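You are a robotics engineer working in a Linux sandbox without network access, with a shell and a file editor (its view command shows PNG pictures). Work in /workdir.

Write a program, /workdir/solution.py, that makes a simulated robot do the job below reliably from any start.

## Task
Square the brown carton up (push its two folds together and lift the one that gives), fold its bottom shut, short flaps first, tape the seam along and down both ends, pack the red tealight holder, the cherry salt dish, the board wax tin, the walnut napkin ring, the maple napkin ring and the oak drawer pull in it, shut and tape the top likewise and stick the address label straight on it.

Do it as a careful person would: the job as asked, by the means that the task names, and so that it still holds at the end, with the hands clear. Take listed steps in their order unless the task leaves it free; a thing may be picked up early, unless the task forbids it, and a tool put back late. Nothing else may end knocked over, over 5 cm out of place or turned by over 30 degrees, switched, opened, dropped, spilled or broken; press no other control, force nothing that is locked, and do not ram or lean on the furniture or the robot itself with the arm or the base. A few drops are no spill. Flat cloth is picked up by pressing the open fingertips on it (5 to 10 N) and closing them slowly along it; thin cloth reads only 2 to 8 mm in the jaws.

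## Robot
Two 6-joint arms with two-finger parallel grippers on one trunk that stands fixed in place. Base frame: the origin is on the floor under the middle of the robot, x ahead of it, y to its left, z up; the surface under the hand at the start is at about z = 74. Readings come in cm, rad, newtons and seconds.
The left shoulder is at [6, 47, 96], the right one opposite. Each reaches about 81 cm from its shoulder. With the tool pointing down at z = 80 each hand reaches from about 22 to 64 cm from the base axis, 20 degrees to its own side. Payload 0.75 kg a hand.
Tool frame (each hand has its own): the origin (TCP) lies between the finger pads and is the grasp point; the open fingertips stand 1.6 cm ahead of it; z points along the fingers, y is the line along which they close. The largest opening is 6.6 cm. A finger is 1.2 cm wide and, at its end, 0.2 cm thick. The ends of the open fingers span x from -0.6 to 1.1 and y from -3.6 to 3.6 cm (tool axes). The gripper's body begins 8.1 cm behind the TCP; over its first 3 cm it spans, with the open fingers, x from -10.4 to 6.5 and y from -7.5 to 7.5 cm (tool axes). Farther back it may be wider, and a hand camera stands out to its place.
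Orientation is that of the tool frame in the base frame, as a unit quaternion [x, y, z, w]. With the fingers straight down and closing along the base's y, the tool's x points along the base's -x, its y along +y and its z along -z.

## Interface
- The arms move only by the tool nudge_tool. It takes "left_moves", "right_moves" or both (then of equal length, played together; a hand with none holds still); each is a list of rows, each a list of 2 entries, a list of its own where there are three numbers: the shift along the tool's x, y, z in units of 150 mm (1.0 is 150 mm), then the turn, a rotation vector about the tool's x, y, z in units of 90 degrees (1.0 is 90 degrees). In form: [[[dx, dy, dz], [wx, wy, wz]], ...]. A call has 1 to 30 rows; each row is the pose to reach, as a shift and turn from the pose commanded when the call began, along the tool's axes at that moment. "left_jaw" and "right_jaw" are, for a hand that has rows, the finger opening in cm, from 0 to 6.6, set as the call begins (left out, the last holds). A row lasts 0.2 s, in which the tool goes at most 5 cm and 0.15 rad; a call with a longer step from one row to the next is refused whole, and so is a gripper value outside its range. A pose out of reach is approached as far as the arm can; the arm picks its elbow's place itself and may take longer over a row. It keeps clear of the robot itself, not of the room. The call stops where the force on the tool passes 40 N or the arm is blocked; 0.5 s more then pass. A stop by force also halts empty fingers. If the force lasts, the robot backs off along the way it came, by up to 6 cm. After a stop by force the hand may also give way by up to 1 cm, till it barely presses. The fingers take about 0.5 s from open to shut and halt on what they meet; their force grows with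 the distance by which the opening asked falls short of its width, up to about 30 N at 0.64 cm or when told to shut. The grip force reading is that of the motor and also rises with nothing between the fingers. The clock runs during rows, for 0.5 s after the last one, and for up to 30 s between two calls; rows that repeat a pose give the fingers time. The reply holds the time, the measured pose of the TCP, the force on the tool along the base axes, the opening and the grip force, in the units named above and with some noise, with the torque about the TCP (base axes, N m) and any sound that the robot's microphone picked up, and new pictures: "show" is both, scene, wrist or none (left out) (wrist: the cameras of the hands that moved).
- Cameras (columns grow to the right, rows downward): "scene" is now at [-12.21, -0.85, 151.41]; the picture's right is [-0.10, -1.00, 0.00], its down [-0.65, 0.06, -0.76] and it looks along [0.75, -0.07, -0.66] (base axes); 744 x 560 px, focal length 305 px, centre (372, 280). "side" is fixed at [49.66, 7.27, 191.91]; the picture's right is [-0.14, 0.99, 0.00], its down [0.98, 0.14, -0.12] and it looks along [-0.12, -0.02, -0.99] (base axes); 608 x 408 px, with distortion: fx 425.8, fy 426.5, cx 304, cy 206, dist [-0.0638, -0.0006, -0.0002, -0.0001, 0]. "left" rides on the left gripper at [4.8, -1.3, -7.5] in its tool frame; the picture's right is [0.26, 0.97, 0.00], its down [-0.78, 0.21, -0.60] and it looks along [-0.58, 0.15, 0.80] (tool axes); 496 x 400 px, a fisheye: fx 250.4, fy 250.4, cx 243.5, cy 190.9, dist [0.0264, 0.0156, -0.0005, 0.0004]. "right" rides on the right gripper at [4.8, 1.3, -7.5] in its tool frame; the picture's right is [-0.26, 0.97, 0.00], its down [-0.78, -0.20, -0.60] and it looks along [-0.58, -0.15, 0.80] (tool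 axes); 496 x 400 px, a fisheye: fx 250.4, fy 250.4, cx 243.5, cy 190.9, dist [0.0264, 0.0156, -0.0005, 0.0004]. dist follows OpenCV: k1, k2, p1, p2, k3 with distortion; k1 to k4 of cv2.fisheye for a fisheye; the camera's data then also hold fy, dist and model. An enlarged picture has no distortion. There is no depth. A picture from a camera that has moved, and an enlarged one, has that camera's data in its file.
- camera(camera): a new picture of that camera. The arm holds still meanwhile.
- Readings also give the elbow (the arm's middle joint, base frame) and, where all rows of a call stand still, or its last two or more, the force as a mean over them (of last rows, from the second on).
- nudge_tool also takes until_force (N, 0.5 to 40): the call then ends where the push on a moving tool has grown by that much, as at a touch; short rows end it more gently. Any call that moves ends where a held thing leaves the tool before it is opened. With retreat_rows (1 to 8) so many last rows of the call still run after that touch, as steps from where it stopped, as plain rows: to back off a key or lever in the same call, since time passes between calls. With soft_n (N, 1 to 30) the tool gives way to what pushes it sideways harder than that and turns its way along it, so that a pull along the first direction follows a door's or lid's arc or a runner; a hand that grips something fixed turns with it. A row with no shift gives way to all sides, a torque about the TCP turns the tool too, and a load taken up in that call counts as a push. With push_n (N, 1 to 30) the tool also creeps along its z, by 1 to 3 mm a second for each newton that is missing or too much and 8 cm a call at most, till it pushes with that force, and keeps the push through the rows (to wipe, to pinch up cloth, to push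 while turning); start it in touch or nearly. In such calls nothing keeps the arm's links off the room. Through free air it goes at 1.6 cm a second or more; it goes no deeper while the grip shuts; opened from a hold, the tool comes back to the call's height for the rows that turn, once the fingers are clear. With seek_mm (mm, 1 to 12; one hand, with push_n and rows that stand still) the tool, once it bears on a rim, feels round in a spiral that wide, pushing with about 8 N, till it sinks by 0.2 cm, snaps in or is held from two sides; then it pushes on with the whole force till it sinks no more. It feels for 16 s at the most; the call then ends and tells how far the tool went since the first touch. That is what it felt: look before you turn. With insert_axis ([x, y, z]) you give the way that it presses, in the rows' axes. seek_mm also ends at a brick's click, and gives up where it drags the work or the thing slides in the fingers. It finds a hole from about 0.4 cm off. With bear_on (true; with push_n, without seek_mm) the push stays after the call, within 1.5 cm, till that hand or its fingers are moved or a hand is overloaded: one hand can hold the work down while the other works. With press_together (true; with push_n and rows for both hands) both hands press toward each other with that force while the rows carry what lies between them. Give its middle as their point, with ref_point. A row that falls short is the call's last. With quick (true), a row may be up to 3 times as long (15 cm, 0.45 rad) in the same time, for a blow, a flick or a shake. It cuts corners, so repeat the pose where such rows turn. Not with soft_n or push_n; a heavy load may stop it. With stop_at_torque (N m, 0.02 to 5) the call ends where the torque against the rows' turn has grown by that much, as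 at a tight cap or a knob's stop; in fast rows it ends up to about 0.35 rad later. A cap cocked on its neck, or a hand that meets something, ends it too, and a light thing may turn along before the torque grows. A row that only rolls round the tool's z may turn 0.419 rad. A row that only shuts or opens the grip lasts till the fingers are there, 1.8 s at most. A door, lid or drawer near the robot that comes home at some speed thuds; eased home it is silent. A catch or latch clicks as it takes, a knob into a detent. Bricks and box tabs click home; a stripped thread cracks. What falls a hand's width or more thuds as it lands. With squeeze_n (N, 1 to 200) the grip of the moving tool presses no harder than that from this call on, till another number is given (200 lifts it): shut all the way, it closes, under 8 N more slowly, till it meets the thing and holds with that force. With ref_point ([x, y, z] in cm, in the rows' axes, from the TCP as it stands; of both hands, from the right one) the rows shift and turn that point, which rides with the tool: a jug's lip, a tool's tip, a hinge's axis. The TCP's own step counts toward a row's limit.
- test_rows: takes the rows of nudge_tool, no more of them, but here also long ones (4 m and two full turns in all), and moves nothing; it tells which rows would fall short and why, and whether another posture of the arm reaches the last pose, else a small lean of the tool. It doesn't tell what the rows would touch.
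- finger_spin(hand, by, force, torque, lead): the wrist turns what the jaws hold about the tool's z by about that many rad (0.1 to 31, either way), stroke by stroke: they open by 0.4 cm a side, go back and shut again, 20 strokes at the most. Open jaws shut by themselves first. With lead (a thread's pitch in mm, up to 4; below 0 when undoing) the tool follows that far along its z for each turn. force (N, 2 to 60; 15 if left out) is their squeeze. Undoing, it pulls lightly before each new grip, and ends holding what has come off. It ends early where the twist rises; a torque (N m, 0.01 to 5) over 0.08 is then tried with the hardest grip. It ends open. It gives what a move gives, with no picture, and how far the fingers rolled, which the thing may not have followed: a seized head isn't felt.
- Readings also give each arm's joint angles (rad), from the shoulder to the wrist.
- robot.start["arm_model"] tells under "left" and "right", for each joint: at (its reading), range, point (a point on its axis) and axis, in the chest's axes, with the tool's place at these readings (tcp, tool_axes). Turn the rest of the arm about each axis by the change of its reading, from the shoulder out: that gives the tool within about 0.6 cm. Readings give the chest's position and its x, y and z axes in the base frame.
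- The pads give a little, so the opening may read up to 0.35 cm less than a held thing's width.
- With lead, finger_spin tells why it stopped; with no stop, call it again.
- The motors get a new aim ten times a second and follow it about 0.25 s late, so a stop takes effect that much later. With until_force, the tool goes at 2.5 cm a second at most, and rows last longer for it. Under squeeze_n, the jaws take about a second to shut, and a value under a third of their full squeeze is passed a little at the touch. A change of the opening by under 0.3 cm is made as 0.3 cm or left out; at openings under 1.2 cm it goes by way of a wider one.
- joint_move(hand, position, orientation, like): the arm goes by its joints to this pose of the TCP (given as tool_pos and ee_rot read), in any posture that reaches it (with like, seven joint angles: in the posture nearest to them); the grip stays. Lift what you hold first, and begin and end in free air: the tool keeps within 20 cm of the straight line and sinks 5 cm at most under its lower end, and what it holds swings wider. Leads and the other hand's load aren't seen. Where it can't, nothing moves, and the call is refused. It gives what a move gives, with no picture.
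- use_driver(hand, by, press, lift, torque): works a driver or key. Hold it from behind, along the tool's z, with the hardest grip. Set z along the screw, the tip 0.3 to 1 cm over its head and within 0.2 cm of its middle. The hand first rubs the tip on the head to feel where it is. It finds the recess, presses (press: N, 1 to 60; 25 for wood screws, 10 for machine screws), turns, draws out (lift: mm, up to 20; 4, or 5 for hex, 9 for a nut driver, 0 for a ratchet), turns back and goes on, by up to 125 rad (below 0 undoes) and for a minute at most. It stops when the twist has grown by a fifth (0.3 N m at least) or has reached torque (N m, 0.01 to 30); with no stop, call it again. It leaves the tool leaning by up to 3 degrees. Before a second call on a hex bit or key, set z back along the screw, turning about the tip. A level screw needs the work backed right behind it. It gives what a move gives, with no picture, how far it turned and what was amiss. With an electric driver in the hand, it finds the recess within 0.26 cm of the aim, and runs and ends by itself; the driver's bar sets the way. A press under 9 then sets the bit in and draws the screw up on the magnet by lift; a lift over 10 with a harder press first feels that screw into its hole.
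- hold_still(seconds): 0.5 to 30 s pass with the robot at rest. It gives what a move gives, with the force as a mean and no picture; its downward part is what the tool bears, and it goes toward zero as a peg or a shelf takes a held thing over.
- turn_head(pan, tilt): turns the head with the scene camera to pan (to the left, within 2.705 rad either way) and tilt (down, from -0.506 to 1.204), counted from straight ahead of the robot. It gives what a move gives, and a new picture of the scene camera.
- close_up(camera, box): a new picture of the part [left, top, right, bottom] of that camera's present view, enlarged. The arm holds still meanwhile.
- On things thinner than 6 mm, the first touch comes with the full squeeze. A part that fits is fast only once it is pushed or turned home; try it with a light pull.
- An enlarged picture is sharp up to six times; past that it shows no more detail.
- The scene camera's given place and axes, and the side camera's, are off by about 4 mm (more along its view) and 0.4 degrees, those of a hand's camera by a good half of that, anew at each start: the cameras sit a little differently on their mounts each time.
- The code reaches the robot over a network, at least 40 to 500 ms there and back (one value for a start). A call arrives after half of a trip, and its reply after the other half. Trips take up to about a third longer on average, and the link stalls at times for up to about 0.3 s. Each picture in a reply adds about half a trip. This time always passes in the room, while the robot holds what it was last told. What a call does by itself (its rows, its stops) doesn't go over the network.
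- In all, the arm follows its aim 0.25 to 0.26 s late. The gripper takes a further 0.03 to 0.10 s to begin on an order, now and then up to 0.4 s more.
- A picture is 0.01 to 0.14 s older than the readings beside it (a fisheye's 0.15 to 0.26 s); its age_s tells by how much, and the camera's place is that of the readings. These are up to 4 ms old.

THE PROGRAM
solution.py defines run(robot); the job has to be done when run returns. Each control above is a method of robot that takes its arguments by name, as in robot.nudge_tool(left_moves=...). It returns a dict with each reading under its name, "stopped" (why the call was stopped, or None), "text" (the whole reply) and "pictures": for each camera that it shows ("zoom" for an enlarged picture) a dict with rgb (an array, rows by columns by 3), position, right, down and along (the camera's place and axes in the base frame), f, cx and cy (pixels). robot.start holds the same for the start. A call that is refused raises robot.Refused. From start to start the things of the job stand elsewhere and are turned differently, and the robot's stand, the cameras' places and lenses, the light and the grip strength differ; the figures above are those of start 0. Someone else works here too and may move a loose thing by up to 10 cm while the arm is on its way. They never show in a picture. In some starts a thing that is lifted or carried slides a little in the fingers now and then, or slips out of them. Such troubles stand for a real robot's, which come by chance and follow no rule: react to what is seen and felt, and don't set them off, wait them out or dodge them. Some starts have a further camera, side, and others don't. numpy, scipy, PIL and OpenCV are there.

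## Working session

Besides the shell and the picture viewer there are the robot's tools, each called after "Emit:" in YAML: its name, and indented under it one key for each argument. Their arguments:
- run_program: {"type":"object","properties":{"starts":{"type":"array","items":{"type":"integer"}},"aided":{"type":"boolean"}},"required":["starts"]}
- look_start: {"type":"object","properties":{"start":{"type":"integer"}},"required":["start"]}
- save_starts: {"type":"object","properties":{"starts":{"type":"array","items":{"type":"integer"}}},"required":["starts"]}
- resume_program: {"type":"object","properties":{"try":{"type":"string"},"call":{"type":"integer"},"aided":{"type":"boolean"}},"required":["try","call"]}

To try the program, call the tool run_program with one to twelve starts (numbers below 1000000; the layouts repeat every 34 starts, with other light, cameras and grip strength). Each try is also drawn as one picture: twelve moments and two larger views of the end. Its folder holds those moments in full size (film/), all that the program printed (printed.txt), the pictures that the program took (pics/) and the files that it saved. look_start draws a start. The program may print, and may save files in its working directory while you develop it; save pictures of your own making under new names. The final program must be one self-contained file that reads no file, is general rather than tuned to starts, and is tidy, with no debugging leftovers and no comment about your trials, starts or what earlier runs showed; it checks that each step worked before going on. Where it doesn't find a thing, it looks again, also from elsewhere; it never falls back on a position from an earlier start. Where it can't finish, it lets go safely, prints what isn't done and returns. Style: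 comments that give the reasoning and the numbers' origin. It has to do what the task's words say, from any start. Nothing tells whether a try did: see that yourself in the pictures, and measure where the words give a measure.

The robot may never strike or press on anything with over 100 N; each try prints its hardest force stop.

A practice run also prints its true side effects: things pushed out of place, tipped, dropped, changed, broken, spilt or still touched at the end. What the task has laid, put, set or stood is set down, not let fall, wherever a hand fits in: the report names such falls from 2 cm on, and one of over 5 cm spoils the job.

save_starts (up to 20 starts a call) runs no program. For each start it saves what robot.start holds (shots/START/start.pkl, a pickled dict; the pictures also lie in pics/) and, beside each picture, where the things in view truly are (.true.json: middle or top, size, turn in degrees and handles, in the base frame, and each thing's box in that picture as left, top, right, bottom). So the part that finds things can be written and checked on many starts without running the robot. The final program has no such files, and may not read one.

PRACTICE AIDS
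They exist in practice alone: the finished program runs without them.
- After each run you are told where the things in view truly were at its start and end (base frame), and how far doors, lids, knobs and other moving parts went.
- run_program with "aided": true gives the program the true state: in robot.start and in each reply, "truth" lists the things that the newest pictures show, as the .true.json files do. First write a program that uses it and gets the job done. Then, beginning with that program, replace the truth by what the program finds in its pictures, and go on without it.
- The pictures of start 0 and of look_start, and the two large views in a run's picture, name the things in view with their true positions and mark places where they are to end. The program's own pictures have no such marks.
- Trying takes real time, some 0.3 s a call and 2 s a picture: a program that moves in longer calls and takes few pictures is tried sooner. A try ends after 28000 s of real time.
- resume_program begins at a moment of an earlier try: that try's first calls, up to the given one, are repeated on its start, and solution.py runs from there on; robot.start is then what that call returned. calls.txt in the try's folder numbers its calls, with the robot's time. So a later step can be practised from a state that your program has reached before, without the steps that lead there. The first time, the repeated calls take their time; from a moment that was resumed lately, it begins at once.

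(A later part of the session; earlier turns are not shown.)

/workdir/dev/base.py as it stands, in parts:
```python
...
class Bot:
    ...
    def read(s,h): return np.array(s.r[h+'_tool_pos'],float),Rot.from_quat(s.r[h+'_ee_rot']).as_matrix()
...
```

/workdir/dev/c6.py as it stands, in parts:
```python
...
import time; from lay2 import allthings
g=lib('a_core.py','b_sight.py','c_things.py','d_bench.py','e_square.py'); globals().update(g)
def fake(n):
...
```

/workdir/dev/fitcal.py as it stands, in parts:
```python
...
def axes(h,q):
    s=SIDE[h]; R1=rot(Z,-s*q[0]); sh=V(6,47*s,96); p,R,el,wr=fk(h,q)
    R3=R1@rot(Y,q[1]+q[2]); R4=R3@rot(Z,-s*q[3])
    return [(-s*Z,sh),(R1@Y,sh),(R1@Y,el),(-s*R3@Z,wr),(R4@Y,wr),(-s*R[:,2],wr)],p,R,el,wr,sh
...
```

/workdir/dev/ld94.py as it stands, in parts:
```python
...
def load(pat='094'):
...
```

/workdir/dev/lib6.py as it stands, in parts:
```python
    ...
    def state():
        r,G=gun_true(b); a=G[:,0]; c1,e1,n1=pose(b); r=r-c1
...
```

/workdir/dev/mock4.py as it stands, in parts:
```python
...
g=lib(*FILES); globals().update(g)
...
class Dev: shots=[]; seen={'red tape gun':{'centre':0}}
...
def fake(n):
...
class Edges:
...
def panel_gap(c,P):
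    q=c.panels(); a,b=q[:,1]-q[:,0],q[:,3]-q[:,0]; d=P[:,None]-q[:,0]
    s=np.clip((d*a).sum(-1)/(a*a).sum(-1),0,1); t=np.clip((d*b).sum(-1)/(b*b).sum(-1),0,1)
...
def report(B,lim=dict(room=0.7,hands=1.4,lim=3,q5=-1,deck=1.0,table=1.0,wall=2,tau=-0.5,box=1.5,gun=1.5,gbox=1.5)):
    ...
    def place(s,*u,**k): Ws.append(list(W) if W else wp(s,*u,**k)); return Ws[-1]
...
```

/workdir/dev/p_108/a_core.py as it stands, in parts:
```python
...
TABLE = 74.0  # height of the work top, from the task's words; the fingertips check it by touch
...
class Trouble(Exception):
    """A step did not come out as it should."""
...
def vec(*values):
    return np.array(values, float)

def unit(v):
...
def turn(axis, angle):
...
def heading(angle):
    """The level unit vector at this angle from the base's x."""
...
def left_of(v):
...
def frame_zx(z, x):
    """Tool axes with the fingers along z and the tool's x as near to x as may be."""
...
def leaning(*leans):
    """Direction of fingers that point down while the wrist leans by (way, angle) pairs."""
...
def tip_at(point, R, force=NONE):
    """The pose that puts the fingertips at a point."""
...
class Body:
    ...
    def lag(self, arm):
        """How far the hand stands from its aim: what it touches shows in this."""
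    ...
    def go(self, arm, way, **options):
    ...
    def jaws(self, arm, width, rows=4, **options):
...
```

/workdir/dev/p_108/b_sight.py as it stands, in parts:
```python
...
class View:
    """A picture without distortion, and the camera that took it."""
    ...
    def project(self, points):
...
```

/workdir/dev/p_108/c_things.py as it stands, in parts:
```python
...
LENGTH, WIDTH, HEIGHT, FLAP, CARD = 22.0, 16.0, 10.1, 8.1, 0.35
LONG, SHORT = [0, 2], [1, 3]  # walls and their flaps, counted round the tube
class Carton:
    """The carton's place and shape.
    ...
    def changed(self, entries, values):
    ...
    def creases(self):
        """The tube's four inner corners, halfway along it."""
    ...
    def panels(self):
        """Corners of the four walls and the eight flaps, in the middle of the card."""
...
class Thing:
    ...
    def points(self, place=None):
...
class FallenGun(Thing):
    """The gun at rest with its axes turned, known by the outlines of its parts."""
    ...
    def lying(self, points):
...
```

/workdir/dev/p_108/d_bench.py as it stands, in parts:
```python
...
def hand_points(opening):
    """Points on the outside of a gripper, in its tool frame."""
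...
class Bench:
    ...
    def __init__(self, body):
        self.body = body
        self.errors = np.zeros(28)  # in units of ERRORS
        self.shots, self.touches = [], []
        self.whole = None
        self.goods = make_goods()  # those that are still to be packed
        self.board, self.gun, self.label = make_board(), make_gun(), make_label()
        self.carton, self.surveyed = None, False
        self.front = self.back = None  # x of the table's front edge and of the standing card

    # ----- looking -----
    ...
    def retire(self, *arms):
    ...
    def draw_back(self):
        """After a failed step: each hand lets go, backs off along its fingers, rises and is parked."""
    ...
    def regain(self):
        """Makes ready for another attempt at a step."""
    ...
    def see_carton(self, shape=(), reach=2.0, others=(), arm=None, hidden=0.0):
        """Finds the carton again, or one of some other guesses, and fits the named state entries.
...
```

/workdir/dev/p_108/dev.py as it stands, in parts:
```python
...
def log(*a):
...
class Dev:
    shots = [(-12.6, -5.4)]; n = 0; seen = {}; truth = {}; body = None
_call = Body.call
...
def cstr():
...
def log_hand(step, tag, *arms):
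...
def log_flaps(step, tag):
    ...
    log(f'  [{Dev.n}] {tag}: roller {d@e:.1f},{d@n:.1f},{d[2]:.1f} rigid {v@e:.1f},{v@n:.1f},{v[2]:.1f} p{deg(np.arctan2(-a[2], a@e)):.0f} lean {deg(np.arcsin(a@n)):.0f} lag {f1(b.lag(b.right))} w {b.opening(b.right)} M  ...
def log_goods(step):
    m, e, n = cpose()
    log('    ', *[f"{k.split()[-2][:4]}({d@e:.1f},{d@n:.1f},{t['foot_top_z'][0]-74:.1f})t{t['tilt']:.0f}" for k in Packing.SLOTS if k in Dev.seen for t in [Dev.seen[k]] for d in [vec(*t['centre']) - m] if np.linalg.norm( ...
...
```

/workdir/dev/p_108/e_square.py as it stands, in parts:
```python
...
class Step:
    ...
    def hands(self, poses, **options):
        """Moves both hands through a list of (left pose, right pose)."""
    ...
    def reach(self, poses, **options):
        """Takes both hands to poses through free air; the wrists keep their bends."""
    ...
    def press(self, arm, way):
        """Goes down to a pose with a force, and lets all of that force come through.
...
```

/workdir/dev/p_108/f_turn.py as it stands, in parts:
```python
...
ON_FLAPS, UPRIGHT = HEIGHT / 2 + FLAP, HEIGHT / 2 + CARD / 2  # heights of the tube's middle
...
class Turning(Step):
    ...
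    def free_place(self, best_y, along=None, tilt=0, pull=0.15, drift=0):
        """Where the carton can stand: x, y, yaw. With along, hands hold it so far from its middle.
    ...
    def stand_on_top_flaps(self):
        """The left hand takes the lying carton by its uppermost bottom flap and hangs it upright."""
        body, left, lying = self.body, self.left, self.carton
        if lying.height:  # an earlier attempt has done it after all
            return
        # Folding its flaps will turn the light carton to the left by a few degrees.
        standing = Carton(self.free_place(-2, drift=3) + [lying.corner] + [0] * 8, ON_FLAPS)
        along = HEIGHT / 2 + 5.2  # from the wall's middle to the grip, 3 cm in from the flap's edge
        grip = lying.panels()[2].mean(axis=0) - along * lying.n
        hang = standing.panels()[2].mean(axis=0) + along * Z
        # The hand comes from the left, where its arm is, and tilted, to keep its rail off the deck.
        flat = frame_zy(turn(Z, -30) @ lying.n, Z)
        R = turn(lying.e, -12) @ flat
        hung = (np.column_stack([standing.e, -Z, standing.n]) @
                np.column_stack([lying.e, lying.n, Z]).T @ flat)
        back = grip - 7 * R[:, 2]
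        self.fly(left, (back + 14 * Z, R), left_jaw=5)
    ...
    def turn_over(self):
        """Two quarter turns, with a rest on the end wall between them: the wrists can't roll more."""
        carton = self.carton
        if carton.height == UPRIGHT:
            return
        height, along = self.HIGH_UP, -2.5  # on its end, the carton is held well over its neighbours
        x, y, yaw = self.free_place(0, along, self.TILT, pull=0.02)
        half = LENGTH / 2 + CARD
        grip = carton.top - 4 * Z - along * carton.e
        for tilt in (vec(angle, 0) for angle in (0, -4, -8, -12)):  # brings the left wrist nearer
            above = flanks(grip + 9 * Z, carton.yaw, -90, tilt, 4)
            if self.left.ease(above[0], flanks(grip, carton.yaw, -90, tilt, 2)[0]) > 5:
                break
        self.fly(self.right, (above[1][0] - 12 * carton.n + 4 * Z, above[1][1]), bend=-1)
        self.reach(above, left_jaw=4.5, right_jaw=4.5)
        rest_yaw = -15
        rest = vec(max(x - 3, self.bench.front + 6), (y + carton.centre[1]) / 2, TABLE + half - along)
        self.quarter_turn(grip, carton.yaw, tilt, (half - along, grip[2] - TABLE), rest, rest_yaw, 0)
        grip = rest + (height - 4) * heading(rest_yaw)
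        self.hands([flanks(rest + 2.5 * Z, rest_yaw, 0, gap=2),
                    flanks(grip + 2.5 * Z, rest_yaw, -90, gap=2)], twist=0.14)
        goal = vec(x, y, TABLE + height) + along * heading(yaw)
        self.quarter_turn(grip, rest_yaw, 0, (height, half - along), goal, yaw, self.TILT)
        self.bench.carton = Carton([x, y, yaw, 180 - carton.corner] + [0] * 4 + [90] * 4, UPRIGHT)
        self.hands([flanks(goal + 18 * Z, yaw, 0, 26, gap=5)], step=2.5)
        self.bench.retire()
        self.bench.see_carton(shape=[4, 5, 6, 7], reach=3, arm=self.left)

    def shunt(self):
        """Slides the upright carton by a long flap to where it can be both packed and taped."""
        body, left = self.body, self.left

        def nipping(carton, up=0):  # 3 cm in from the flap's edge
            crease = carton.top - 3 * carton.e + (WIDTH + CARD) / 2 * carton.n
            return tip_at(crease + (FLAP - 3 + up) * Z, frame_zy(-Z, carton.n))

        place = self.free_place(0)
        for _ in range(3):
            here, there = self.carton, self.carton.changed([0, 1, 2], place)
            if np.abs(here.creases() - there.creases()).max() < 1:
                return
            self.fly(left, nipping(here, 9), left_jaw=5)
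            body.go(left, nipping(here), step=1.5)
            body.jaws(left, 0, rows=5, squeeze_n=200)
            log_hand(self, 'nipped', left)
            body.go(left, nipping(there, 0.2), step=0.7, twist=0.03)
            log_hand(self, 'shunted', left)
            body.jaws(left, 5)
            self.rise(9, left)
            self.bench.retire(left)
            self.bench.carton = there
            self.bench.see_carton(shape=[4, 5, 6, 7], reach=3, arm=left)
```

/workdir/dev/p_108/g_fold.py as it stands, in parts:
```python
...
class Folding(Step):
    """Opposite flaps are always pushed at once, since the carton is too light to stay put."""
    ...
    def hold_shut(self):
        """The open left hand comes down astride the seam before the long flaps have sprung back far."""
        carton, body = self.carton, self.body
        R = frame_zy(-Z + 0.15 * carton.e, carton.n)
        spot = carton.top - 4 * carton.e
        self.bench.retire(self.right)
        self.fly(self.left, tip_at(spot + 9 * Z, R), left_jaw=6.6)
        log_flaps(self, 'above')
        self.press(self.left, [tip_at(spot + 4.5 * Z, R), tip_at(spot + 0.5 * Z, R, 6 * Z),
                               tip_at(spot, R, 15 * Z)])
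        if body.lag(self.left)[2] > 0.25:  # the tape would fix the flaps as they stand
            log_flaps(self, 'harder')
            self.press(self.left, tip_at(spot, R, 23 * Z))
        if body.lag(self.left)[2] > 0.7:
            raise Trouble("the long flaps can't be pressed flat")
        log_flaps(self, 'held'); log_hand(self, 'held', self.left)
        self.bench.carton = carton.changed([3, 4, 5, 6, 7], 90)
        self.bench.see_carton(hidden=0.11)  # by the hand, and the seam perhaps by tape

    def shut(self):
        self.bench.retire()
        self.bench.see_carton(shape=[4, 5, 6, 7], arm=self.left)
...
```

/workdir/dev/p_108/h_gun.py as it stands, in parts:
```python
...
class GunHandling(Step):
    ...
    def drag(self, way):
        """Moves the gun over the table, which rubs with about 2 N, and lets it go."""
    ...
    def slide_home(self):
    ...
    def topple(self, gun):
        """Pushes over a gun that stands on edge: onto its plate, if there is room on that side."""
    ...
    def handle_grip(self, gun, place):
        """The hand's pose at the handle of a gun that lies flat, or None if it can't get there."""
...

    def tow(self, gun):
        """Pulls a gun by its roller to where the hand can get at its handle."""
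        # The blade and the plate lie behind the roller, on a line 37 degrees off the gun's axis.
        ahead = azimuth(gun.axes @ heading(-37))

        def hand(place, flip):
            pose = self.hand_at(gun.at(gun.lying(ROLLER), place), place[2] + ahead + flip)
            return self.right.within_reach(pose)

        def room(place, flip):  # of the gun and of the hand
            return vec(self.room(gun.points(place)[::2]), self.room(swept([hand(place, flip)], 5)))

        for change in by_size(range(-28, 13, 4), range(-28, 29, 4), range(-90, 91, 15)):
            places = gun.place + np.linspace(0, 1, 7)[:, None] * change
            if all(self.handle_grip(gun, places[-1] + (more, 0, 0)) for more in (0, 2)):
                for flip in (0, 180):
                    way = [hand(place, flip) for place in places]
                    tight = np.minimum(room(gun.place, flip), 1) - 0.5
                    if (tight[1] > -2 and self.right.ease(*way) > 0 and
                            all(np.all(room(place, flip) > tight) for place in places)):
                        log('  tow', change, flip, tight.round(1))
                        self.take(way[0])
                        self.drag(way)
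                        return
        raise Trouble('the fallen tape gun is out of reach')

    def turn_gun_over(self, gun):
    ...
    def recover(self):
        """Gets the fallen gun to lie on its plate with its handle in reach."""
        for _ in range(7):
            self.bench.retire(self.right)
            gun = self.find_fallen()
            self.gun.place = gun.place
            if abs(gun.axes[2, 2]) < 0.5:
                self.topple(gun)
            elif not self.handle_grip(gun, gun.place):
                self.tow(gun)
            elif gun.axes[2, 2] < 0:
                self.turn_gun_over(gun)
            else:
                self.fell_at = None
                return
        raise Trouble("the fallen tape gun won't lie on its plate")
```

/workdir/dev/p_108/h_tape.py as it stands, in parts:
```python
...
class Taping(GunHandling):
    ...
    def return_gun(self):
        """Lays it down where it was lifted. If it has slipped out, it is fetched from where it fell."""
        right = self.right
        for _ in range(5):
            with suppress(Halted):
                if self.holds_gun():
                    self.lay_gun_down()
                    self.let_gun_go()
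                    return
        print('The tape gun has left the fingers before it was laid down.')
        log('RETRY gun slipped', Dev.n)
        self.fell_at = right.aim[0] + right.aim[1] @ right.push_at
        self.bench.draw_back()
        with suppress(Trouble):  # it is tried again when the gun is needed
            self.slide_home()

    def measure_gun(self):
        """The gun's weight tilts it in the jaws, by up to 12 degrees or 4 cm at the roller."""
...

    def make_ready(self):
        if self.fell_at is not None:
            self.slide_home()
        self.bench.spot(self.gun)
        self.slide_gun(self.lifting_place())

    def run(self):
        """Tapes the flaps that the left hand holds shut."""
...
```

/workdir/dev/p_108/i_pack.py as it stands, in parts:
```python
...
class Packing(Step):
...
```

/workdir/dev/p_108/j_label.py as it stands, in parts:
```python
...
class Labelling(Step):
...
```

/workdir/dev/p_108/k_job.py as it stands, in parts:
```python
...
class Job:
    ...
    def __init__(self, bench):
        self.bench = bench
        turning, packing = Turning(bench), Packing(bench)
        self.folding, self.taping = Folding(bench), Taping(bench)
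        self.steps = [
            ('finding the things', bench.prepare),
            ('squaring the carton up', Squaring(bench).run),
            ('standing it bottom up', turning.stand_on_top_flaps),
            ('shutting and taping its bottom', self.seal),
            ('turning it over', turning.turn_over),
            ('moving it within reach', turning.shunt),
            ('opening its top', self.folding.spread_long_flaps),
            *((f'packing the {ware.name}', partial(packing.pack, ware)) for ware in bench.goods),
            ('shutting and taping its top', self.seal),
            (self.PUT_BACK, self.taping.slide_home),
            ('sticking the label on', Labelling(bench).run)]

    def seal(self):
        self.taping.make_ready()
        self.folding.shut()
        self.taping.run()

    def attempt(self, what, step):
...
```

View /tmp/m.png

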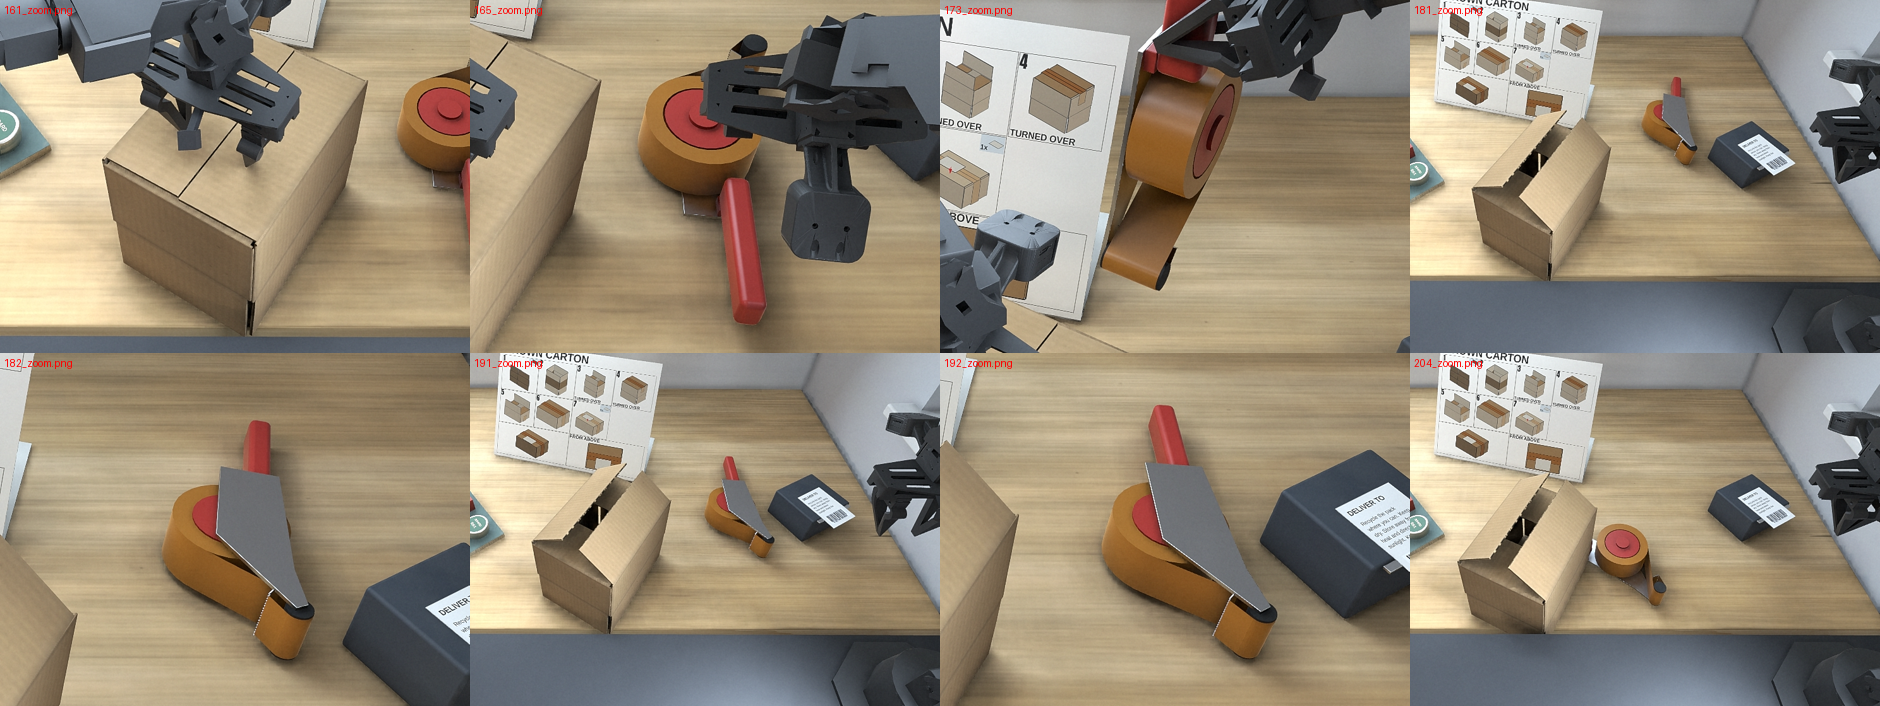

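```bash
cd /workdir/dev/p; sed -n 1,272p c_things.py | grep -n "class Carton" -A150 | cut -d- -f2- | cut -d: -f2- | head -165; grep -n "def leave_out" -A14 c_things.py
```

```text
class Carton:
    """The carton's place and shape.

    Its state is x, y, yaw, the angle between a long and a short wall, and how far each flap is
 four at the tube's upper or far end, then four at its lower or near end. It either
    lies on a long wall, or stands with its tube's middle at a height over the table.
    """


        self.state, self.height = np.array(state, float), height
        self.fit = 0.0
4]
8]
        self.e = heading(self.yaw)  # along the long walls
        self.n = left_of(self.e)

            self.centre = vec(x, y, TABLE + CARD + WIDTH / 2 * np.sin(rad(self.corner)))
            self.axes = np.array([self.e, Z, self.n])

            self.centre = vec(x, y, TABLE + height)
            self.axes = np.array([self.e, self.n, Z])
        self.top = self.centre + (HEIGHT + CARD) / 2 * Z  # of a standing carton's shut flaps


        state = self.state.copy()
        state[entries] = values
        return Carton(state, self.height)


        """What the carton may look like after a step that broke off."""

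            return [self.changed(3, corner) for corner in (2, *range(10, 91, 8))]
        return [self.changed([4, 5, 6, 7], flaps * 2)
                for flaps in ([-45, 0], [0, 0], [-30, 88], [0, 88], [52, 88], [90, 90])]


        """The tube's four inner corners, halfway along it."""
        long, short = LENGTH / 2 * X, WIDTH / 2 * heading(self.corner)
        corners = np.array([-long - short, long - short, long + short, short - long])
        return self.centre + corners @ self.axes


        """Corners of the four walls and the eight flaps, in the middle of the card."""
        first = self.creases()
        along = np.roll(first, -1, axis=0) - first
        way = along / np.linalg.norm(along, axis=1, keepdims=True)
        tube = self.axes[2]
        out = np.cross(way, tube) * np.linalg.det(self.axes)
        first = first + out * CARD / 2
, None]
        quads = [np.stack([first - half * tube, first + along - half * tube,
                           first + along + half * tube, first + half * tube], 1)]
8]), (-1, self.state[8:])):
, None]
            reach = FLAP * (end * tube * np.cos(angles) - out * np.sin(angles))
            a = first + end * half * tube + 0.3 * way  # flaps are cut 0.3 narrower on each side
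            b = a + along - 0.6 * way
            quads.append(np.stack([a, b, b + reach, a + reach], 1))
        return np.concatenate(quads)


        """From each of the points to the nearest card."""
        quads = self.panels()
] - quads[:, 0]
, 1] - quads[:, 0], quads[:, 3] - quads[:, 0]):
            share = np.sum(offsets * side, axis=-1) / np.sum(side * side, axis=-1)
            offsets = offsets - np.clip(share, 0, 1)[..., None] * side
        return np.linalg.norm(offsets, axis=-1).min(axis=-1) - CARD / 2


 each stroke's weights of the corners, and its panel."""
        quads = self.panels()
        weights = []


                sides = [1] if index % 2 or self.corner > 15 else []

                sides = [1, 2, 3] + [0] * int(abs(self.state[index]) > 15)

                a, b = 4 * index + side, 4 * index + (side + 1) % 4
                length = np.linalg.norm(quad[side] - quad[(side + 1) % 4])
                weights.append(line(np.eye(48)[a], np.eye(48)[b], 1.5 * np.sqrt(2) / length))
        weights = np.concatenate(weights)
        points = weights.mean(axis=1) @ quads.reshape(-1, 3)
        rays = camera - points
        rays /= np.linalg.norm(rays, axis=1, keepdims=True)
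, 0] + rays[:, 0] * (DECK_TOP - points[:, 2]) / rays[:, 2] > DECK_FRONT

            basis = np.linalg.inv([quad[1] - quad[0], quad[3] - quad[0],
                                   unit(np.cross(quad[1] - quad[0], quad[3] - quad[0]))])
            local, slope = (points - quad[0]) @ basis, rays @ basis
, 2] / (slope[:, 2] + 1e-12)
, :2] + slope[:, :2] * distance[:, None]
            seen &= ~((distance > 0.25) & np.all((hit > 0) & (hit < 1), axis=1))
        weights = weights[seen]
, 0], axis=1) // 4


        return weights @ self.panels().reshape(-1, 3)


        """How well an upper flap would fit the picture at an angle; a few strokes prove little."""
        carton = self.changed(4 + flap, angle)
        weights, panels = carton.tracing(edges.view.position)
        strokes = carton.strokes(weights[panels == 4 + flap])
        return edges.agreement(strokes, 1).sum() / (len(strokes) + 6) if len(strokes) else 0.0


        """The same carton with some entries of its state fitted to a picture."""
        carton = self

            weights = carton.tracing(edges.view.position)[0]


                return edges.agreement(self.changed(entries, values).strokes(weights), blur).mean()

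            values, _ = climb(merit, carton.state[entries], np.multiply(steps, share), 3)
            carton = self.changed(entries, values)
        carton.fit = edges.agreement(carton.strokes(weights)).mean()
        return carton


        """The same carton, looked for within reach (x, y) of its place and at these turns."""
        shifts = level_grid(*reach, 1.0)
        blur = round(0.45 * edges.view.scale(self.centre))
        leads = []

            turned = self.changed(2, self.yaw + by)
            strokes = turned.strokes(turned.tracing(edges.view.position)[0])
:2], shifts, blur)
2] + shifts[np.argmax(scores), :2]
            leads.append((scores.max(), x, y, turned.yaw))
]).refined(edges, [0, 1, 2], [0.5, 0.5, 1.5])
]]
 carton.fit)


FLAT = [2] + [0] * 8  # the shape of the carton as it comes


# ---------------------------------------------------------------------------------------------
# The other things
# ---------------------------------------------------------------------------------------------


    return np.array(list(itertools.product(*zip(low, high))), float)



    """Points on a turned shape given as (radius, height) pairs."""
    return np.concatenate([circle(z * Z, r, count=24).mean(axis=1) for r, z in profile])
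25:    def leave_out(self, solids):
26-        """Clears the parts of the picture that convex sets of points cover, with 0.5 cm to spare."""
27-        mask = np.zeros(self.fields[0].shape[:2], np.uint8)
28-        for points in solids:
29-            scale = self.view.scale(points).min()
30-            if scale > 0:  # wholly ahead of the camera
31-                hull = cv2.convexHull(self.view.project(points).round().astype(np.int32))
32-                cv2.fillConvexPoly(mask, hull, 1)
33-                cv2.polylines(mask, [hull], True, 1, int(scale) + 1)
34-        self.fields = {0: self.fields[0] * (1 - mask[..., None])}
35-
36-    def agreement(self, strokes, blur=0):
37-        """From -1 to 1 for each stroke; blur, in pixels, lets near misses count."""
38-        if blur not in self.fields:
39-            self.fields[blur] = blurred(self.fields[0], blur)
```

```bash
cd /workdir/dev/p; cat j_label.py; cat ../mock4.py
```

```text
# ---------------------------------------------------------------------------------------------
# The label
# ---------------------------------------------------------------------------------------------

class Labelling(Step):
    NIP = vec(-3.6, 0, 7.5)  # 1.4 cm in from the end that overhangs the feeder's peel bar
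    ASIDE = 4.1  # from the seam to the middle of a long flap, where the instruction card shows it

    def __init__(self, bench):
        super().__init__(bench)
        self.slant = None  # of the fingers to the label's length
        self.held = False  # paper is too thin to show in the opening

    @staticmethod
    def nipping(way, slant, tilt):
        """One finger over the other, for a label that points along a way and is tilted down."""
        ahead = turn(Z, slant) @ way
        return turn(left_of(way), tilt) @ frame_zx(ahead, -left_of(ahead))

    def peeling(self, slant, tilt):
        """Poses down to the label's free end (four), and back and up from it."""
        label = self.bench.label
        way, spot = heading(label.place[2]), label.at(self.NIP)
        return [tip_at(spot - back * way + up * Z, self.nipping(way, slant, tilt)) for back, up in (
            (4, 14), (4, 7), (3.5, 0.5), (0, 0), (1, 0.5), (3, 1.5), (5.5, 4), (6.5, 9), (4, 17))]

    def take(self):
        body, right, label = self.body, self.right, self.bench.label
        self.bench.spot(label)
        # The slant keeps the wrist off the wall beside the feeder, and within reach at the carton.
        options = []
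        for slant, tilt in itertools.product(range(-15, -51, -5), range(20, 41, 5)):
            way = self.peeling(slant, tilt)
            room = self.bench.room(swept(way, 2.6), without=[label])
            merit = min(right.ease(*way), 10) + 3 * min(room, 2) + 0.05 * (slant - 2 * abs(tilt - 30))
            options.append((merit, slant, tilt))
        _, self.slant, tilt = max(options)
        log('  label at', label.place.round(1), np.round(max(options), 1))
        way = self.peeling(self.slant, tilt)
        self.fly(right, way[0])
        body.go(right, way[1:3], step=2, right_jaw=2.6)
        log_shot(self, 'label near', None, label.points(), 3)
        body.go(right, way[3], step=1)
        body.jaws(right, 0, rows=6, squeeze_n=200)
        self.held = True
        log_label(self, 'nipped')
        body.go(right, way[4:-2], step=0.7)
        body.go(right, way[-2:], step=2)
        log_label(self, 'peeled')
        self.bench.retire(right)  # on the way to the carton the hand rolls over, with the label hanging
        log_label(self, 'parked')

    def still_in_feeder(self):
        label = self.bench.label
        return label.find(self.bench.edges(label.points(), 3), label.place, (2, 2))[1] > 0.4

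    def over(self, spot, up, force=0):
        """The left fingertips over a spot on the carton, leaning out of the right hand's way."""
        n = self.carton.n
        return tip_at(spot + (up + 0.1) * Z, frame_zx(leaning((n, 38)), -n), force * Z)

    def dab(self, spots, first=False, last=False):
        """Presses the spots one by one, since a wipe would drag the light carton along.

        The hand comes from its place for the first spots, and goes back after the last ones.
        """
        body, left, n = self.body, self.left, self.carton.n
        if first:
            self.fly(left, self.over(spots[0] + 2 * n, 7), left_jaw=0)
        for spot in spots:
            if left.aim[2].any():
                body.shift(left, 2 * Z, step=1)
            body.go(left, [self.over(spot, 2), self.over(spot, 1), self.over(spot, 0, 8)], step=1)
        if last:
            body.shift(left, 2 * Z, step=1)
            body.shift(left, 12 * Z + 12 * n)
            self.bench.retire(left)

    def stick(self):
        """Lays the label on the right long flap, free end first, and tacks it down."""
        body, right, carton = self.body, self.right, self.carton
        way, middle = -carton.e, carton.top - self.ASIDE * carton.n
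        R = self.nipping(way, self.slant, 35)

        def holding(along, up, aside=0):
            return tip_at(middle + along * way + (up + 0.1) * Z - aside * carton.n, R)

        self.fly(right, holding(-1.5, 19, 18))
        body.go(right, holding(-1.5, 11), step=3, twist=0.1)
        log_shot(self, 'label above', None, body.tip(right) + 4 * way, 7)
        log_label(self, 'above')
        body.go(right, [holding(*spot) for spot in (
            (-1.5, 7), (-1.8, 5.5), (-2.6, 3.5), (-3.3, 1.8), (-3.5, 1.2))], step=1)
        log_label(self, 'laid')
        self.dab([middle + along * way for along in (3.5, 1)], first=True)
        body.jaws(right, 0.8, rows=5)
        self.held = False
        body.go(right, [holding(-6, 1.5), holding(-7, 6)], step=0.7)
        body.shift(right, 6 * Z - 8 * carton.n)
        self.bench.retire(right)
        self.dab([middle + along * way for along in (-1.5, -4)], last=True)
        log_label(self, 'stuck')

    def on_carton(self):
        """The label's place on the carton, or None if it isn't there."""
        edges = self.bench.see_carton(arm=self.left)
        carton, label = self.carton, make_label()
        label.marks, label.spots = rectangle(-5, 5, -3.5, 3.5, 0), label.spots * vec(1, 1, 0)
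        label.period, label.foot = 180, carton.top[2] - TABLE
        place, merit = label.find(edges, carton.top - self.ASIDE * carton.n, (5, 5))
        log('  label', place.round(1), f'{merit:.2f} off {wrap(place[2] - carton.yaw, 180):.1f}'); log_view(self, 'label stuck', edges.view)
        return place if merit > 0.4 else None

    def inspect(self):
        """The middle of the label on the carton, and by how much it is turned from the seam."""
        place = self.on_carton()
        if place is None:
            raise Trouble("the label isn't on the carton")
        return vec(*place[:2], self.carton.top[2]), wrap(place[2] - self.carton.yaw, 180)

    def smooth(self):
        """Glue takes only near where it is pressed: so press all along, to 0.5 cm from each end."""
        middle, askew = self.inspect()
        way = heading(self.carton.yaw + askew)
        self.dab([middle + along * way for along in np.linspace(-4.5, 4.5, 9)], first=True, last=True)
        log_label(self, 'smoothed')

    def run(self):
        # An earlier attempt may have left the label in the fingers, or on the carton.
        if not self.held and (self.slant is None or self.on_carton() is None):
            self.take()
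        if self.held:
            if self.still_in_feeder():
                self.held = False
                raise Trouble("the label hasn't come off its backing")
            self.stick()
        self.smooth()
        askew = self.inspect()[1]
        if abs(askew) > 5:
            print(f'The label is {abs(askew):.0f} degrees askew.')
"""kinematic dry run of the whole job: python3 mock4.py [layouts] ; W=x,y,yaw env forces the work place"""
from u2 import *
import traceback,re; from lay2 import allthings
FILES=sorted(f for f in os.listdir('/workdir/dev/p') if f[1]=='_' and f.endswith('.py'))
g=lib(*FILES); globals().update(g)
for k in set(re.findall(r'\b(log\w*)\(',''.join(open('/workdir/dev/p/'+f).read() for f in FILES)))-{'log1p'}: g[k]=lambda *a,**k:''
class Dev: shots=[]; seen={'red tape gun':{'centre':0}}
g['Dev']=Dev
SKIP=('hands','reach','rise','fly','run','roll','go','move','plan','shift','jaws','<listcomp>','<genexpr>','press','release','arc','posture','swing')
def where(st): return [f.name for f in st if f.filename=='<string>' and f.name not in SKIP][-1:]
class MB(Body):
    def tip(s,arm): return arm.aim[0]
    def __init__(s):
        s.left,s.right=s.arms=Arm('left',1),Arm('right',-1); s.heard=[]; s.reading={'right_grasp_force':float(os.environ.get('G',21))}; s.held=5; s.rec=[]; s.tag=''; s.w={'left':6.6,'right':6.6}; s.calls=0
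        for a in s.arms: a.q=a.posture(*park(a),like=np.zeros(6),bend=1); a.aim=park(a)+(NONE,); a.sent=a.chain(a.q)[:2]
    def call(s,c,**k): s.calls+=1; return dict(stopped=None,text='')
    def joints(s,a): return a.q,NONE
    def angles(s,a): return a.q
    def opening(s,a): return max(s.w[a.name],{"tape1":2.17*(a.name=='right'),"tape2":2.17*(a.name=='right'),"home":2.17,"pack":s.held,"stand":.3}.get(s.tag,0))
    def move(s,*a,**k):
        for h in s.w: s.w[h]=k.get(h+'_jaw',s.w[h])
        return Body.move(s,*a,**k)
    def plan(s,ways,*a):
        rows=Body.plan(s,ways,*a); tag=s.tag+'.'+''.join(where(traceback.extract_stack()))
        for r in rows: s.rec.append((tag,{a:(r[a][1:3] if a in r else (a.aim,a.q))+(s.w[a.name],a.torques(r[a][2])[0][1]*(r[a][3][1]<0) if a in r and a.load else 0) for a in s.arms},list(r),s.bench.carton,s.gone[:]))
        return rows
def fake(n):
    T=allthings(n); B=Bench(MB()); B.body.bench=B; B.body.gone=[]; B.front=28 if n in (1,5,8,9) or n>11 else 23.5; B.back=72
    pl=lambda k,off=vec(0,0,0),d=0:np.r_[(vec(*T[k]['centre'])+about_z(rad(T[k]['yaw']))@off)[:2],T[k]['yaw']+d]
    for w in B.goods: w.place=pl(w.name) if w.name in T else vec(99,99,0)
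    B.board.place=pl('order board') if 'order board' in T else np.r_[np.mean([w.place[:2] for w in B.goods if w.place[0]<99],axis=0),T['red tealight holder']['yaw']+90]
    B.label.place=pl('address label',d=90); B.gun.place=pl('red tape gun',vec(3.5,.9,0)) if 'red tape gun' in T else vec(B.label.place[0]-6,B.label.place[1]+20,0)
    if os.path.exists(f'/workdir/dev/fronts/{n}'):
        d=eval(open(f'/workdir/dev/fronts/{n}').read()); B.front,B.back=d['front'],d['back']
        for t in [B.gun,B.board,B.label]+B.goods: t.place=vec(*d[t.name])
    B.carton=Carton(list(pl('brown carton',8*X))+FLAT); B.spot=B.spot_ware=B.hand_view=lambda *a,**k:None; B.see_carton=lambda *a,**k:Edges(None)
    B.all=B.goods[:]; return B
Squaring.feel_table=lambda s:(s.reach(s.fold_poses(s.carton,(.6,1.8),10),left_jaw=0,right_jaw=0),s.hands([s.fold_poses(s.carton,(.6,1.8),.3)]),1)
Squaring.squeeze=lambda s,h:(s.hands([s.fold_poses(s.carton,(0,0),.3)]),1)
_pick=Packing.pick
def pick(s,ware,*a): s.body.held=np.ptp(ware.upper_part()[:,1]); s.body.gone.append(ware); return _pick(s,ware,*a)
Packing.pick=pick
class Edges:
    view=None
    def __init__(s,v): pass
g['Edges']=Edges; Thing.traced=lambda s,*a:(s.place,1); Taping.measure_gun=lambda s:None; Taping.seam_taped=Taping.end_taped=lambda *a:True; Folding.short_flaps_down=lambda s:True; Taping.slide_home=lambda s:(s.slide_gun(s.home,2),s.bench.retire(s.right)); Labelling.on_carton=lambda s:vec(*(s.carton.top-4.1*s.carton.n)[:2],s.carton.yaw+180); Labelling.still_in_feeder=lambda s:False
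def panel_gap(c,P):
    q=c.panels(); a,b=q[:,1]-q[:,0],q[:,3]-q[:,0]; d=P[:,None]-q[:,0]
    s=np.clip((d*a).sum(-1)/(a*a).sum(-1),0,1); t=np.clip((d*b).sum(-1)/(b*b).sum(-1),0,1)
    return np.linalg.norm(d-s[...,None]*a-t[...,None]*b,axis=-1).min()-0.17
def report(B,lim=dict(room=0.7,hands=1.4,lim=3,q5=-1,deck=1.0,table=1.0,wall=2,tau=-0.5,box=1.5,gun=1.5,gbox=1.5)):
    out={}
    for tag,row,moved,c,gone in B.body.rec:
        P={}
        for a,((p,R,F),q,w,tau) in row.items():
            el,wr=a.chain(q)[2:4]; P[a]=np.r_[p+hand_points(w)@R.T,[el+(wr-el)*t-3*Z for t in np.linspace(0,1,8)]]
            o=out.setdefault(tag,{k:99 for k in lim})
            if a in moved:
                skip=gone+([B.gun] if tag[:4] in('tape','home') and a.name=='right' and 'flaps' not in tag else [])+([B.label] if tag=='label.take' else [])
                new=dict(room=min([t.distance(P[a]).min() for t in [B.gun,B.label]+B.all if t not in skip]+[(B.back+.5*(P[a][:,2]-74)-P[a][:,0]+99*(P[a][:,1]>25)+99*(P[a][:,1]<-30)).min()]),
                    deck=np.maximum(P[a][:,0]-18,P[a][:,2]-83).min(),table=P[a][16:,2].min()-74,lim=deg(np.minimum(q-a.LOW,a.HIGH-q)).min(),q5=deg(abs(q[4])),wall=P[a][:,1].min()-B.label.place[1]+16,tau=11-tau,
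                    box=panel_gap(c,P[a]) if ('retire' in tag or 'sw_' in tag or (tag[:4]=='pack' and (p[2]>90 or 'pick' in tag))) and tag[:5] not in('squar','stand') else 99)
                if tau or (tag[:4]=='tape' and a.name=='right' and tag[6:] in('lift_gun','lay_gun_down','lay_strip')):
                    G=p+(np.r_[Taping.HULL,B.gun.solid,(B.gun.solid[:4]+B.gun.solid[4:])/2]-Taping.GRIP)@(R@Taping.HELD.T).T
                    if tag[:4]=='tape':
                        new['gun']=min(B.label.distance(G).min(),np.maximum(G[:,0]-18,G[:,2]-83).min(),(B.back+.5*(G[:,2]-74)-G[:,0]+99*(G[:,1]<-30)).min())
                        if tag[6:] in('lift_gun','lay_gun_down'): new['gbox']=min(panel_gap(c,G),panel_gap(c,P[a]))
                for k in new: o[k]=min(o[k],new[k])
        a,b=P.values(); o['hands']=min(o['hands'],np.linalg.norm(a[:,None]-b,axis=2).min())
    return '; '.join(t[:14]+' '+' '.join(f'{k}={v:.1f}' for k,v in o.items() if v<lim[k]) for t,o in out.items() if any(v<lim[k] for k,v in o.items()))
def dry(n,W=None,only=None):
    B=fake(n); e=''; Ws=[]
    wp=Turning.free_place
    def place(s,*u,**k): Ws.append(list(W) if W else wp(s,*u,**k)); return Ws[-1]
    Turning.free_place=place; G=[]; g['log']=lambda *a:G.append(a[2].tolist()) if a[0] in('  gun','  label at') else 0
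    for tag,(_,f) in list(zip('seen square stand tape1 over shunt spread pack pack pack pack pack pack tape2 home label'.split(),Job(B).steps))[1:]:
        B.body.tag=tag
        try: f()
        except Trouble as t:
            e+=f' !{tag}.{"".join(where(traceback.extract_tb(t.__traceback__)))}: {t}'
            for a in B.body.arms: a.q=a.posture(*park(a),like=np.zeros(6),bend=1); a.aim=park(a)+(NONE,); a.sent=a.chain(a.q)[:2]; a.load=[]
            if tag in('square','stand','over'): break
    Turning.free_place=wp
    return f'{n} {np.array(Ws).ravel().round().astype(int).tolist()} gun{G[:1]} lab{G[-1][1:]} {report(B)}{e}'.replace('. ',' ')
if __name__=='__main__':
    from multiprocessing import Pool
    with Pool(2) as p:
        for r in p.imap(dry,[int(a) for a in sys.argv[1:]] or range(34)): print(r)
```

```bash
cd /workdir/dev/p; python3 - <<'E'
import re
def sub(f, a, b):
    s=open(f).read(); assert s.count(a)==1, (f, a, s.count(a)); open(f,'w').write(s.replace(a,b))

# ---- gun recovery
sub('h_gun.py', '''    def tow(self, gun):
        """Pulls a gun by its roller to where the hand can get at its handle."""
''', '''    def in_view(self, gun, place):
        """With its handle hidden by the carton, a gun on its roll looks much like one on its plate."""
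        view = View(self.bench.whole)
        carton = Delaunay(view.project(self.carton.panels().reshape(-1, 3)))
        return np.all(carton.find_simplex(view.project(gun.points(place))) < 0)

    def tow(self, gun):
        """Pulls a gun by its roller to where its handle is in view and in reach, if it can."""
''')
sub('h_gun.py', '''            if all(self.handle_grip(gun, places[-1] + (more, 0, 0)) for more in (0, 2)):
''', '''            if (all(self.handle_grip(gun, places[-1] + (more, 0, 0)) for more in (0, 2)) and
                    self.in_view(gun, places[-1] + (0, 3, 0))):
''')
sub('h_gun.py', '''                        self.drag(way)
                        return
        raise Trouble('the fallen tape gun is out of reach')
''', '''                        self.drag(way)
                        return True
        return False
''')
sub('h_gun.py', '''            self.gun.place = gun.place
            if abs(gun.axes[2, 2]) < 0.5:
                self.topple(gun)
            elif not self.handle_grip(gun, gun.place):
                self.tow(gun)
''', '''            self.gun.place = gun.place
            log_fallen(self, gun)
            grip = self.handle_grip(gun, gun.place)
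            if abs(gun.axes[2, 2]) < 0.5:
                self.topple(gun)
            elif not (grip and self.in_view(gun, gun.place)) and self.tow(gun):
                continue
            elif not grip:
                raise Trouble('the fallen tape gun is out of reach')
''')
sub('h_tape.py', '''        self.bench.draw_back()
        with suppress(Trouble):  # it is tried again when the gun is needed
            self.slide_home()
''', '''        with suppress(Trouble):  # it is tried again when the gun is needed
            self.bench.regain()
            self.slide_home()
''')
sub('h_tape.py', '''    def make_ready(self):
        if self.fell_at is not None:
            self.slide_home()
        self.bench.spot''', '''    def fetch(self):
        if self.fell_at is not None:
            self.slide_home()
            self.bench.see_carton(reach=4)

    def make_ready(self):
        self.bench.spot''')

# ---- straightening
sub('d_bench.py', '''        self.carton, self.surveyed = None, False
''', '''        self.carton, self.surveyed = None, False
        self.stand = None  # x, y and yaw at which the carton is to be taped
''')
sub('f_turn.py', '''        standing = Carton(self.free_place(-2, drift=3) + [lying.corner] + [0] * 8, ON_FLAPS)
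''', '''        standing = Carton(self.free_place(-2, drift=3) + [lying.corner] + [0] * 8, ON_FLAPS)
        self.bench.stand = standing.state[:3] + (0, 0, 3)
''')
sub('f_turn.py', '''        place = self.free_place(0)
        for _ in range(3):
            here, there = self.carton, self.carton.changed([0, 1, 2], place)
''', '''        self.bench.stand = self.free_place(0)
        for _ in range(3):
            here, there = self.carton, self.carton.changed([0, 1, 2], self.bench.stand)
''')
sub('f_turn.py', '''        carton = self.carton
        if carton.height == UPRIGHT:
            return
        height, along''', '''        if self.carton.height == UPRIGHT:
            return
        self.straighten()
        carton = self.carton
        height, along''')
s=open('f_turn.py').read()
s+='''
    def straighten(self):
        """Steers a carton that has been shoved back to its place, with a corner in each open hand."""
        here, there = self.carton, self.carton.changed([0, 1, 2], self.bench.stand)

        def cornering(place, gap, up=0):  # leaning so far that only the fingertips touch the walls
            e = heading(place[2])
            corner = (WIDTH / 2 + CARD) * left_of(e) - (LENGTH / 2 + CARD) * e
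            out = unit(left_of(e) - e)
            middle = vec(*place[:2], TABLE + self.HIGH_UP + up)
            return [tip_at(middle + side * (corner + (gap - 3.3) * out),
                           frame_zx(leaning((side * out, 45)), side * out)) for side in (1, -1)]

        spread = here.flaps[LONG].min() < -15  # such flaps would be in the hands' way
        if spread or np.abs(here.creases() - there.creases()).max() < 2.5:
            return
        places = np.linspace(here.state[:3], there.state[:3], 6)
        self.reach(cornering(places[0], 3, 12), left_jaw=6.6, right_jaw=6.6)
        self.hands([cornering(places[0], 3), cornering(places[0], 0.3)], step=1.5)
        log_hand(self, 'cornered', self.left, self.right)
        self.hands([cornering(place, 0.3) for place in places[1:]], step=1)
        log_hand(self, f'steered to {places[-1].round(1)}', self.left, self.right)
        self.hands([cornering(places[-1], 3), cornering(places[-1], 3, 12)], step=2)
        self.bench.retire()
        self.bench.carton = there
        self.bench.see_carton(reach=3)
'''
open('f_turn.py','w').write(s)
sub('k_job.py', '''        turning, packing = Turning(bench), Packing(bench)
        self.folding, self.taping = Folding(bench), Taping(bench)
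''', '''        self.turning, self.folding, self.taping = Turning(bench), Folding(bench), Taping(bench)
        self.labelling, packing = Labelling(bench), Packing(bench)
''')
s=open('k_job.py').read()
s=s.replace("turning.stand_on","self.turning.stand_on").replace("turning.turn_over","self.turning.turn_over").replace("turning.shunt","self.turning.shunt").replace("Labelling(bench).run)]","self.label)]")
s=s.replace('''        self.taping.make_ready()
        self.folding.shut()
        self.taping.run()
''','''        self.taping.fetch()
        self.turning.straighten()
        self.taping.make_ready()
        self.folding.shut()
        self.taping.run()

    def label(self):
        if not self.labelling.held:
            self.turning.straighten()
        self.labelling.run()
''')
open('k_job.py','w').write(s)

# ---- holding shut
sub('g_fold.py', '''            self.press(self.left, tip_at(spot, R, 23 * Z))
        if body.lag(self.left)[2] > 0.7:
''', '''            self.press(self.left, tip_at(spot, R, 23 * Z))
        if body.lag(self.left)[2] > 0.25:  # nearer to the seam, the fingers have a longer lever
            log_flaps(self, 'narrower')
            body.go(self.left, tip_at(spot + 2 * Z, R), step=1)
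            body.jaws(self.left, 3)
            self.press(self.left, [tip_at(spot + 0.5 * Z, R, 6 * Z), tip_at(spot, R, 23 * Z)])
        if body.lag(self.left)[2] > 0.4:
            log_flaps(self, 'not flat')
''')
s=open('dev.py').read()
s=s.replace("shots = [(-12.6, -5.4)]","shots = []").replace("def log_goods(step):",'''def log_fallen(step, gun):
    t = Dev.seen['red tape gun']; log(f'  [{Dev.n}] takes it as', gun.place.round(1), gun.axes[2].round(1), 'view', step.in_view(gun, gun.place), '| true', t['centre'], t['handles'][0], t['yaw'], t['tilt'], cstr())
def log_goods(step):''')
open('dev.py','w').write(s)
E
cd ..; cat > /tmp/g2.py <<'E'
from mock4 import *
import json; from PIL import Image
np.set_printoptions(precision=1, suppress=True)
B=fake(13); d=json.load(open('/workdir/runs/108_start115/pics/'+sorted(f for f in os.listdir('/workdir/runs/108_start115/pics') if f.endswith('scene.json'))[-1])); d['rgb']=np.zeros((560,744,3)); B.whole=d
B.carton=Carton([38.5,-1.5,-26,90,52,88,52,88,0,0,0,0],ON_FLAPS); t=Taping(B); g['log']=print; B.body.tag='tape1'
for ax,pl in ((np.eye(3),(39.7,-17.7,238.4)),(np.eye(3),(39.5,-16,216)),(turn(X,180),(39.7,-16.1,157)),(np.eye(3),(47.4,-25.9,-6)),(turn(X,180),(64,-32.5,165.5))):
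    G=FallenGun(ax); G.place=vec(*pl); B.gun.place=G.place
    print(pl,'grip',bool(t.handle_grip(G,G.place)),'view',t.in_view(G,G.place),'tow',t.tow(G)); B.retire()
for h in (ON_FLAPS,UPRIGHT):
  for pl in ((38.7,7.2,-52),(44,-8,-10),(32,-6,-45),(46,6,-30),(33,8,0)):
    B=fake(18); B.body.tag='x'; B.stand=vec(37,-1,-30); B.carton=Carton([*pl,90,52,88,52,88]+[0 if h==ON_FLAPS else 90]*4,h); g['log']=lambda *a:0; c=B.carton
    try: Turning(B).straighten(); e=''
    except Trouble as x: e=x
    gap=min(panel_gap(c,p+hand_points(6.6)[[i for i in range(len(hand_points(6.6))) if i not in (0,1,8,9)]]@R.T) for tag,row,*_ in B.body.rec for (p,R,F),*_ in row.values() if B.body.rec.index((tag,row,*_[:0])+tuple(B.body.rec[0][2:]))<0) if 0 else 0
    print(h,pl,report(B),e)
E
OMP_NUM_THREADS=1 PYTHONPATH=. python3 /tmp/g2.py
```

```text
Traceback (most recent call last):
  File "/tmp/g2.py", line 1, in <module>
    from mock4 import *
  File "/workdir/dev/mock4.py", line 2, in <module>
    from u2 import *
  File "/workdir/dev/u2.py", line 4, in <module>
    import numpy as np, cv2
ModuleNotFoundError: No module named 'cv2'
```

```bash
cd /workdir/dev; cp /tmp/g2.py g2.py; sed -i '/gap=min(panel_gap/d' g2.py; OMP_NUM_THREADS=1 python3 g2.py
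```

```text
  tow [  0 -16 -15] 0 [-0.2  0.5]
(39.7, -17.7, 238.4) grip False view False tow True
  tow [ -4 -16   0] 0 [-0.4  0.5]
(39.5, -16, 216) grip False view False tow True
  tow [ 0 -8  0] 0 [-0.6  0.3]
(39.7, -16.1, 157) grip True view False tow True
  tow [0 0 0] 0 [0.5 0.5]<string>:42: RuntimeWarning: invalid value encountered in divide
numpy/linalg/_linalg.py:2431: RuntimeWarning: invalid value encountered in det
  r = _umath_linalg.det(a, signature=signature)
Traceback (most recent call last):
  File "/workdir/dev/g2.py", line 8, in <module>
    print(pl,'grip',bool(t.handle_grip(G,G.place)),'view',t.in_view(G,G.place),'tow',t.tow(G)); B.retire()
                                                                                     ~~~~~^^^
  File "<string>", line 2211, in tow
  File "<string>", line 2078, in drag
  File "<string>", line 396, in go
  File "/workdir/dev/mock4.py", line 22, in move
    return Body.move(s,*a,**k)
           ~~~~~~~~~^^^^^^^^^^
  File "<string>", line 320, in move
  File "/workdir/dev/mock4.py", line 24, in plan
    rows=Body.plan(s,ways,*a); tag=s.tag+'.'+''.join(where(traceback.extract_stack()))
  File "<string>", line 382, in plan
  File "<string>", line 350, in parts
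  File "<string>", line 50, in spin_of
  File "scipy/spatial/transform/_rotation.pyx", line 1159, in scipy.spatial.transform._rotation.Rotation.from_matrix
numpy.linalg.LinAlgError: SVD did not converge
```

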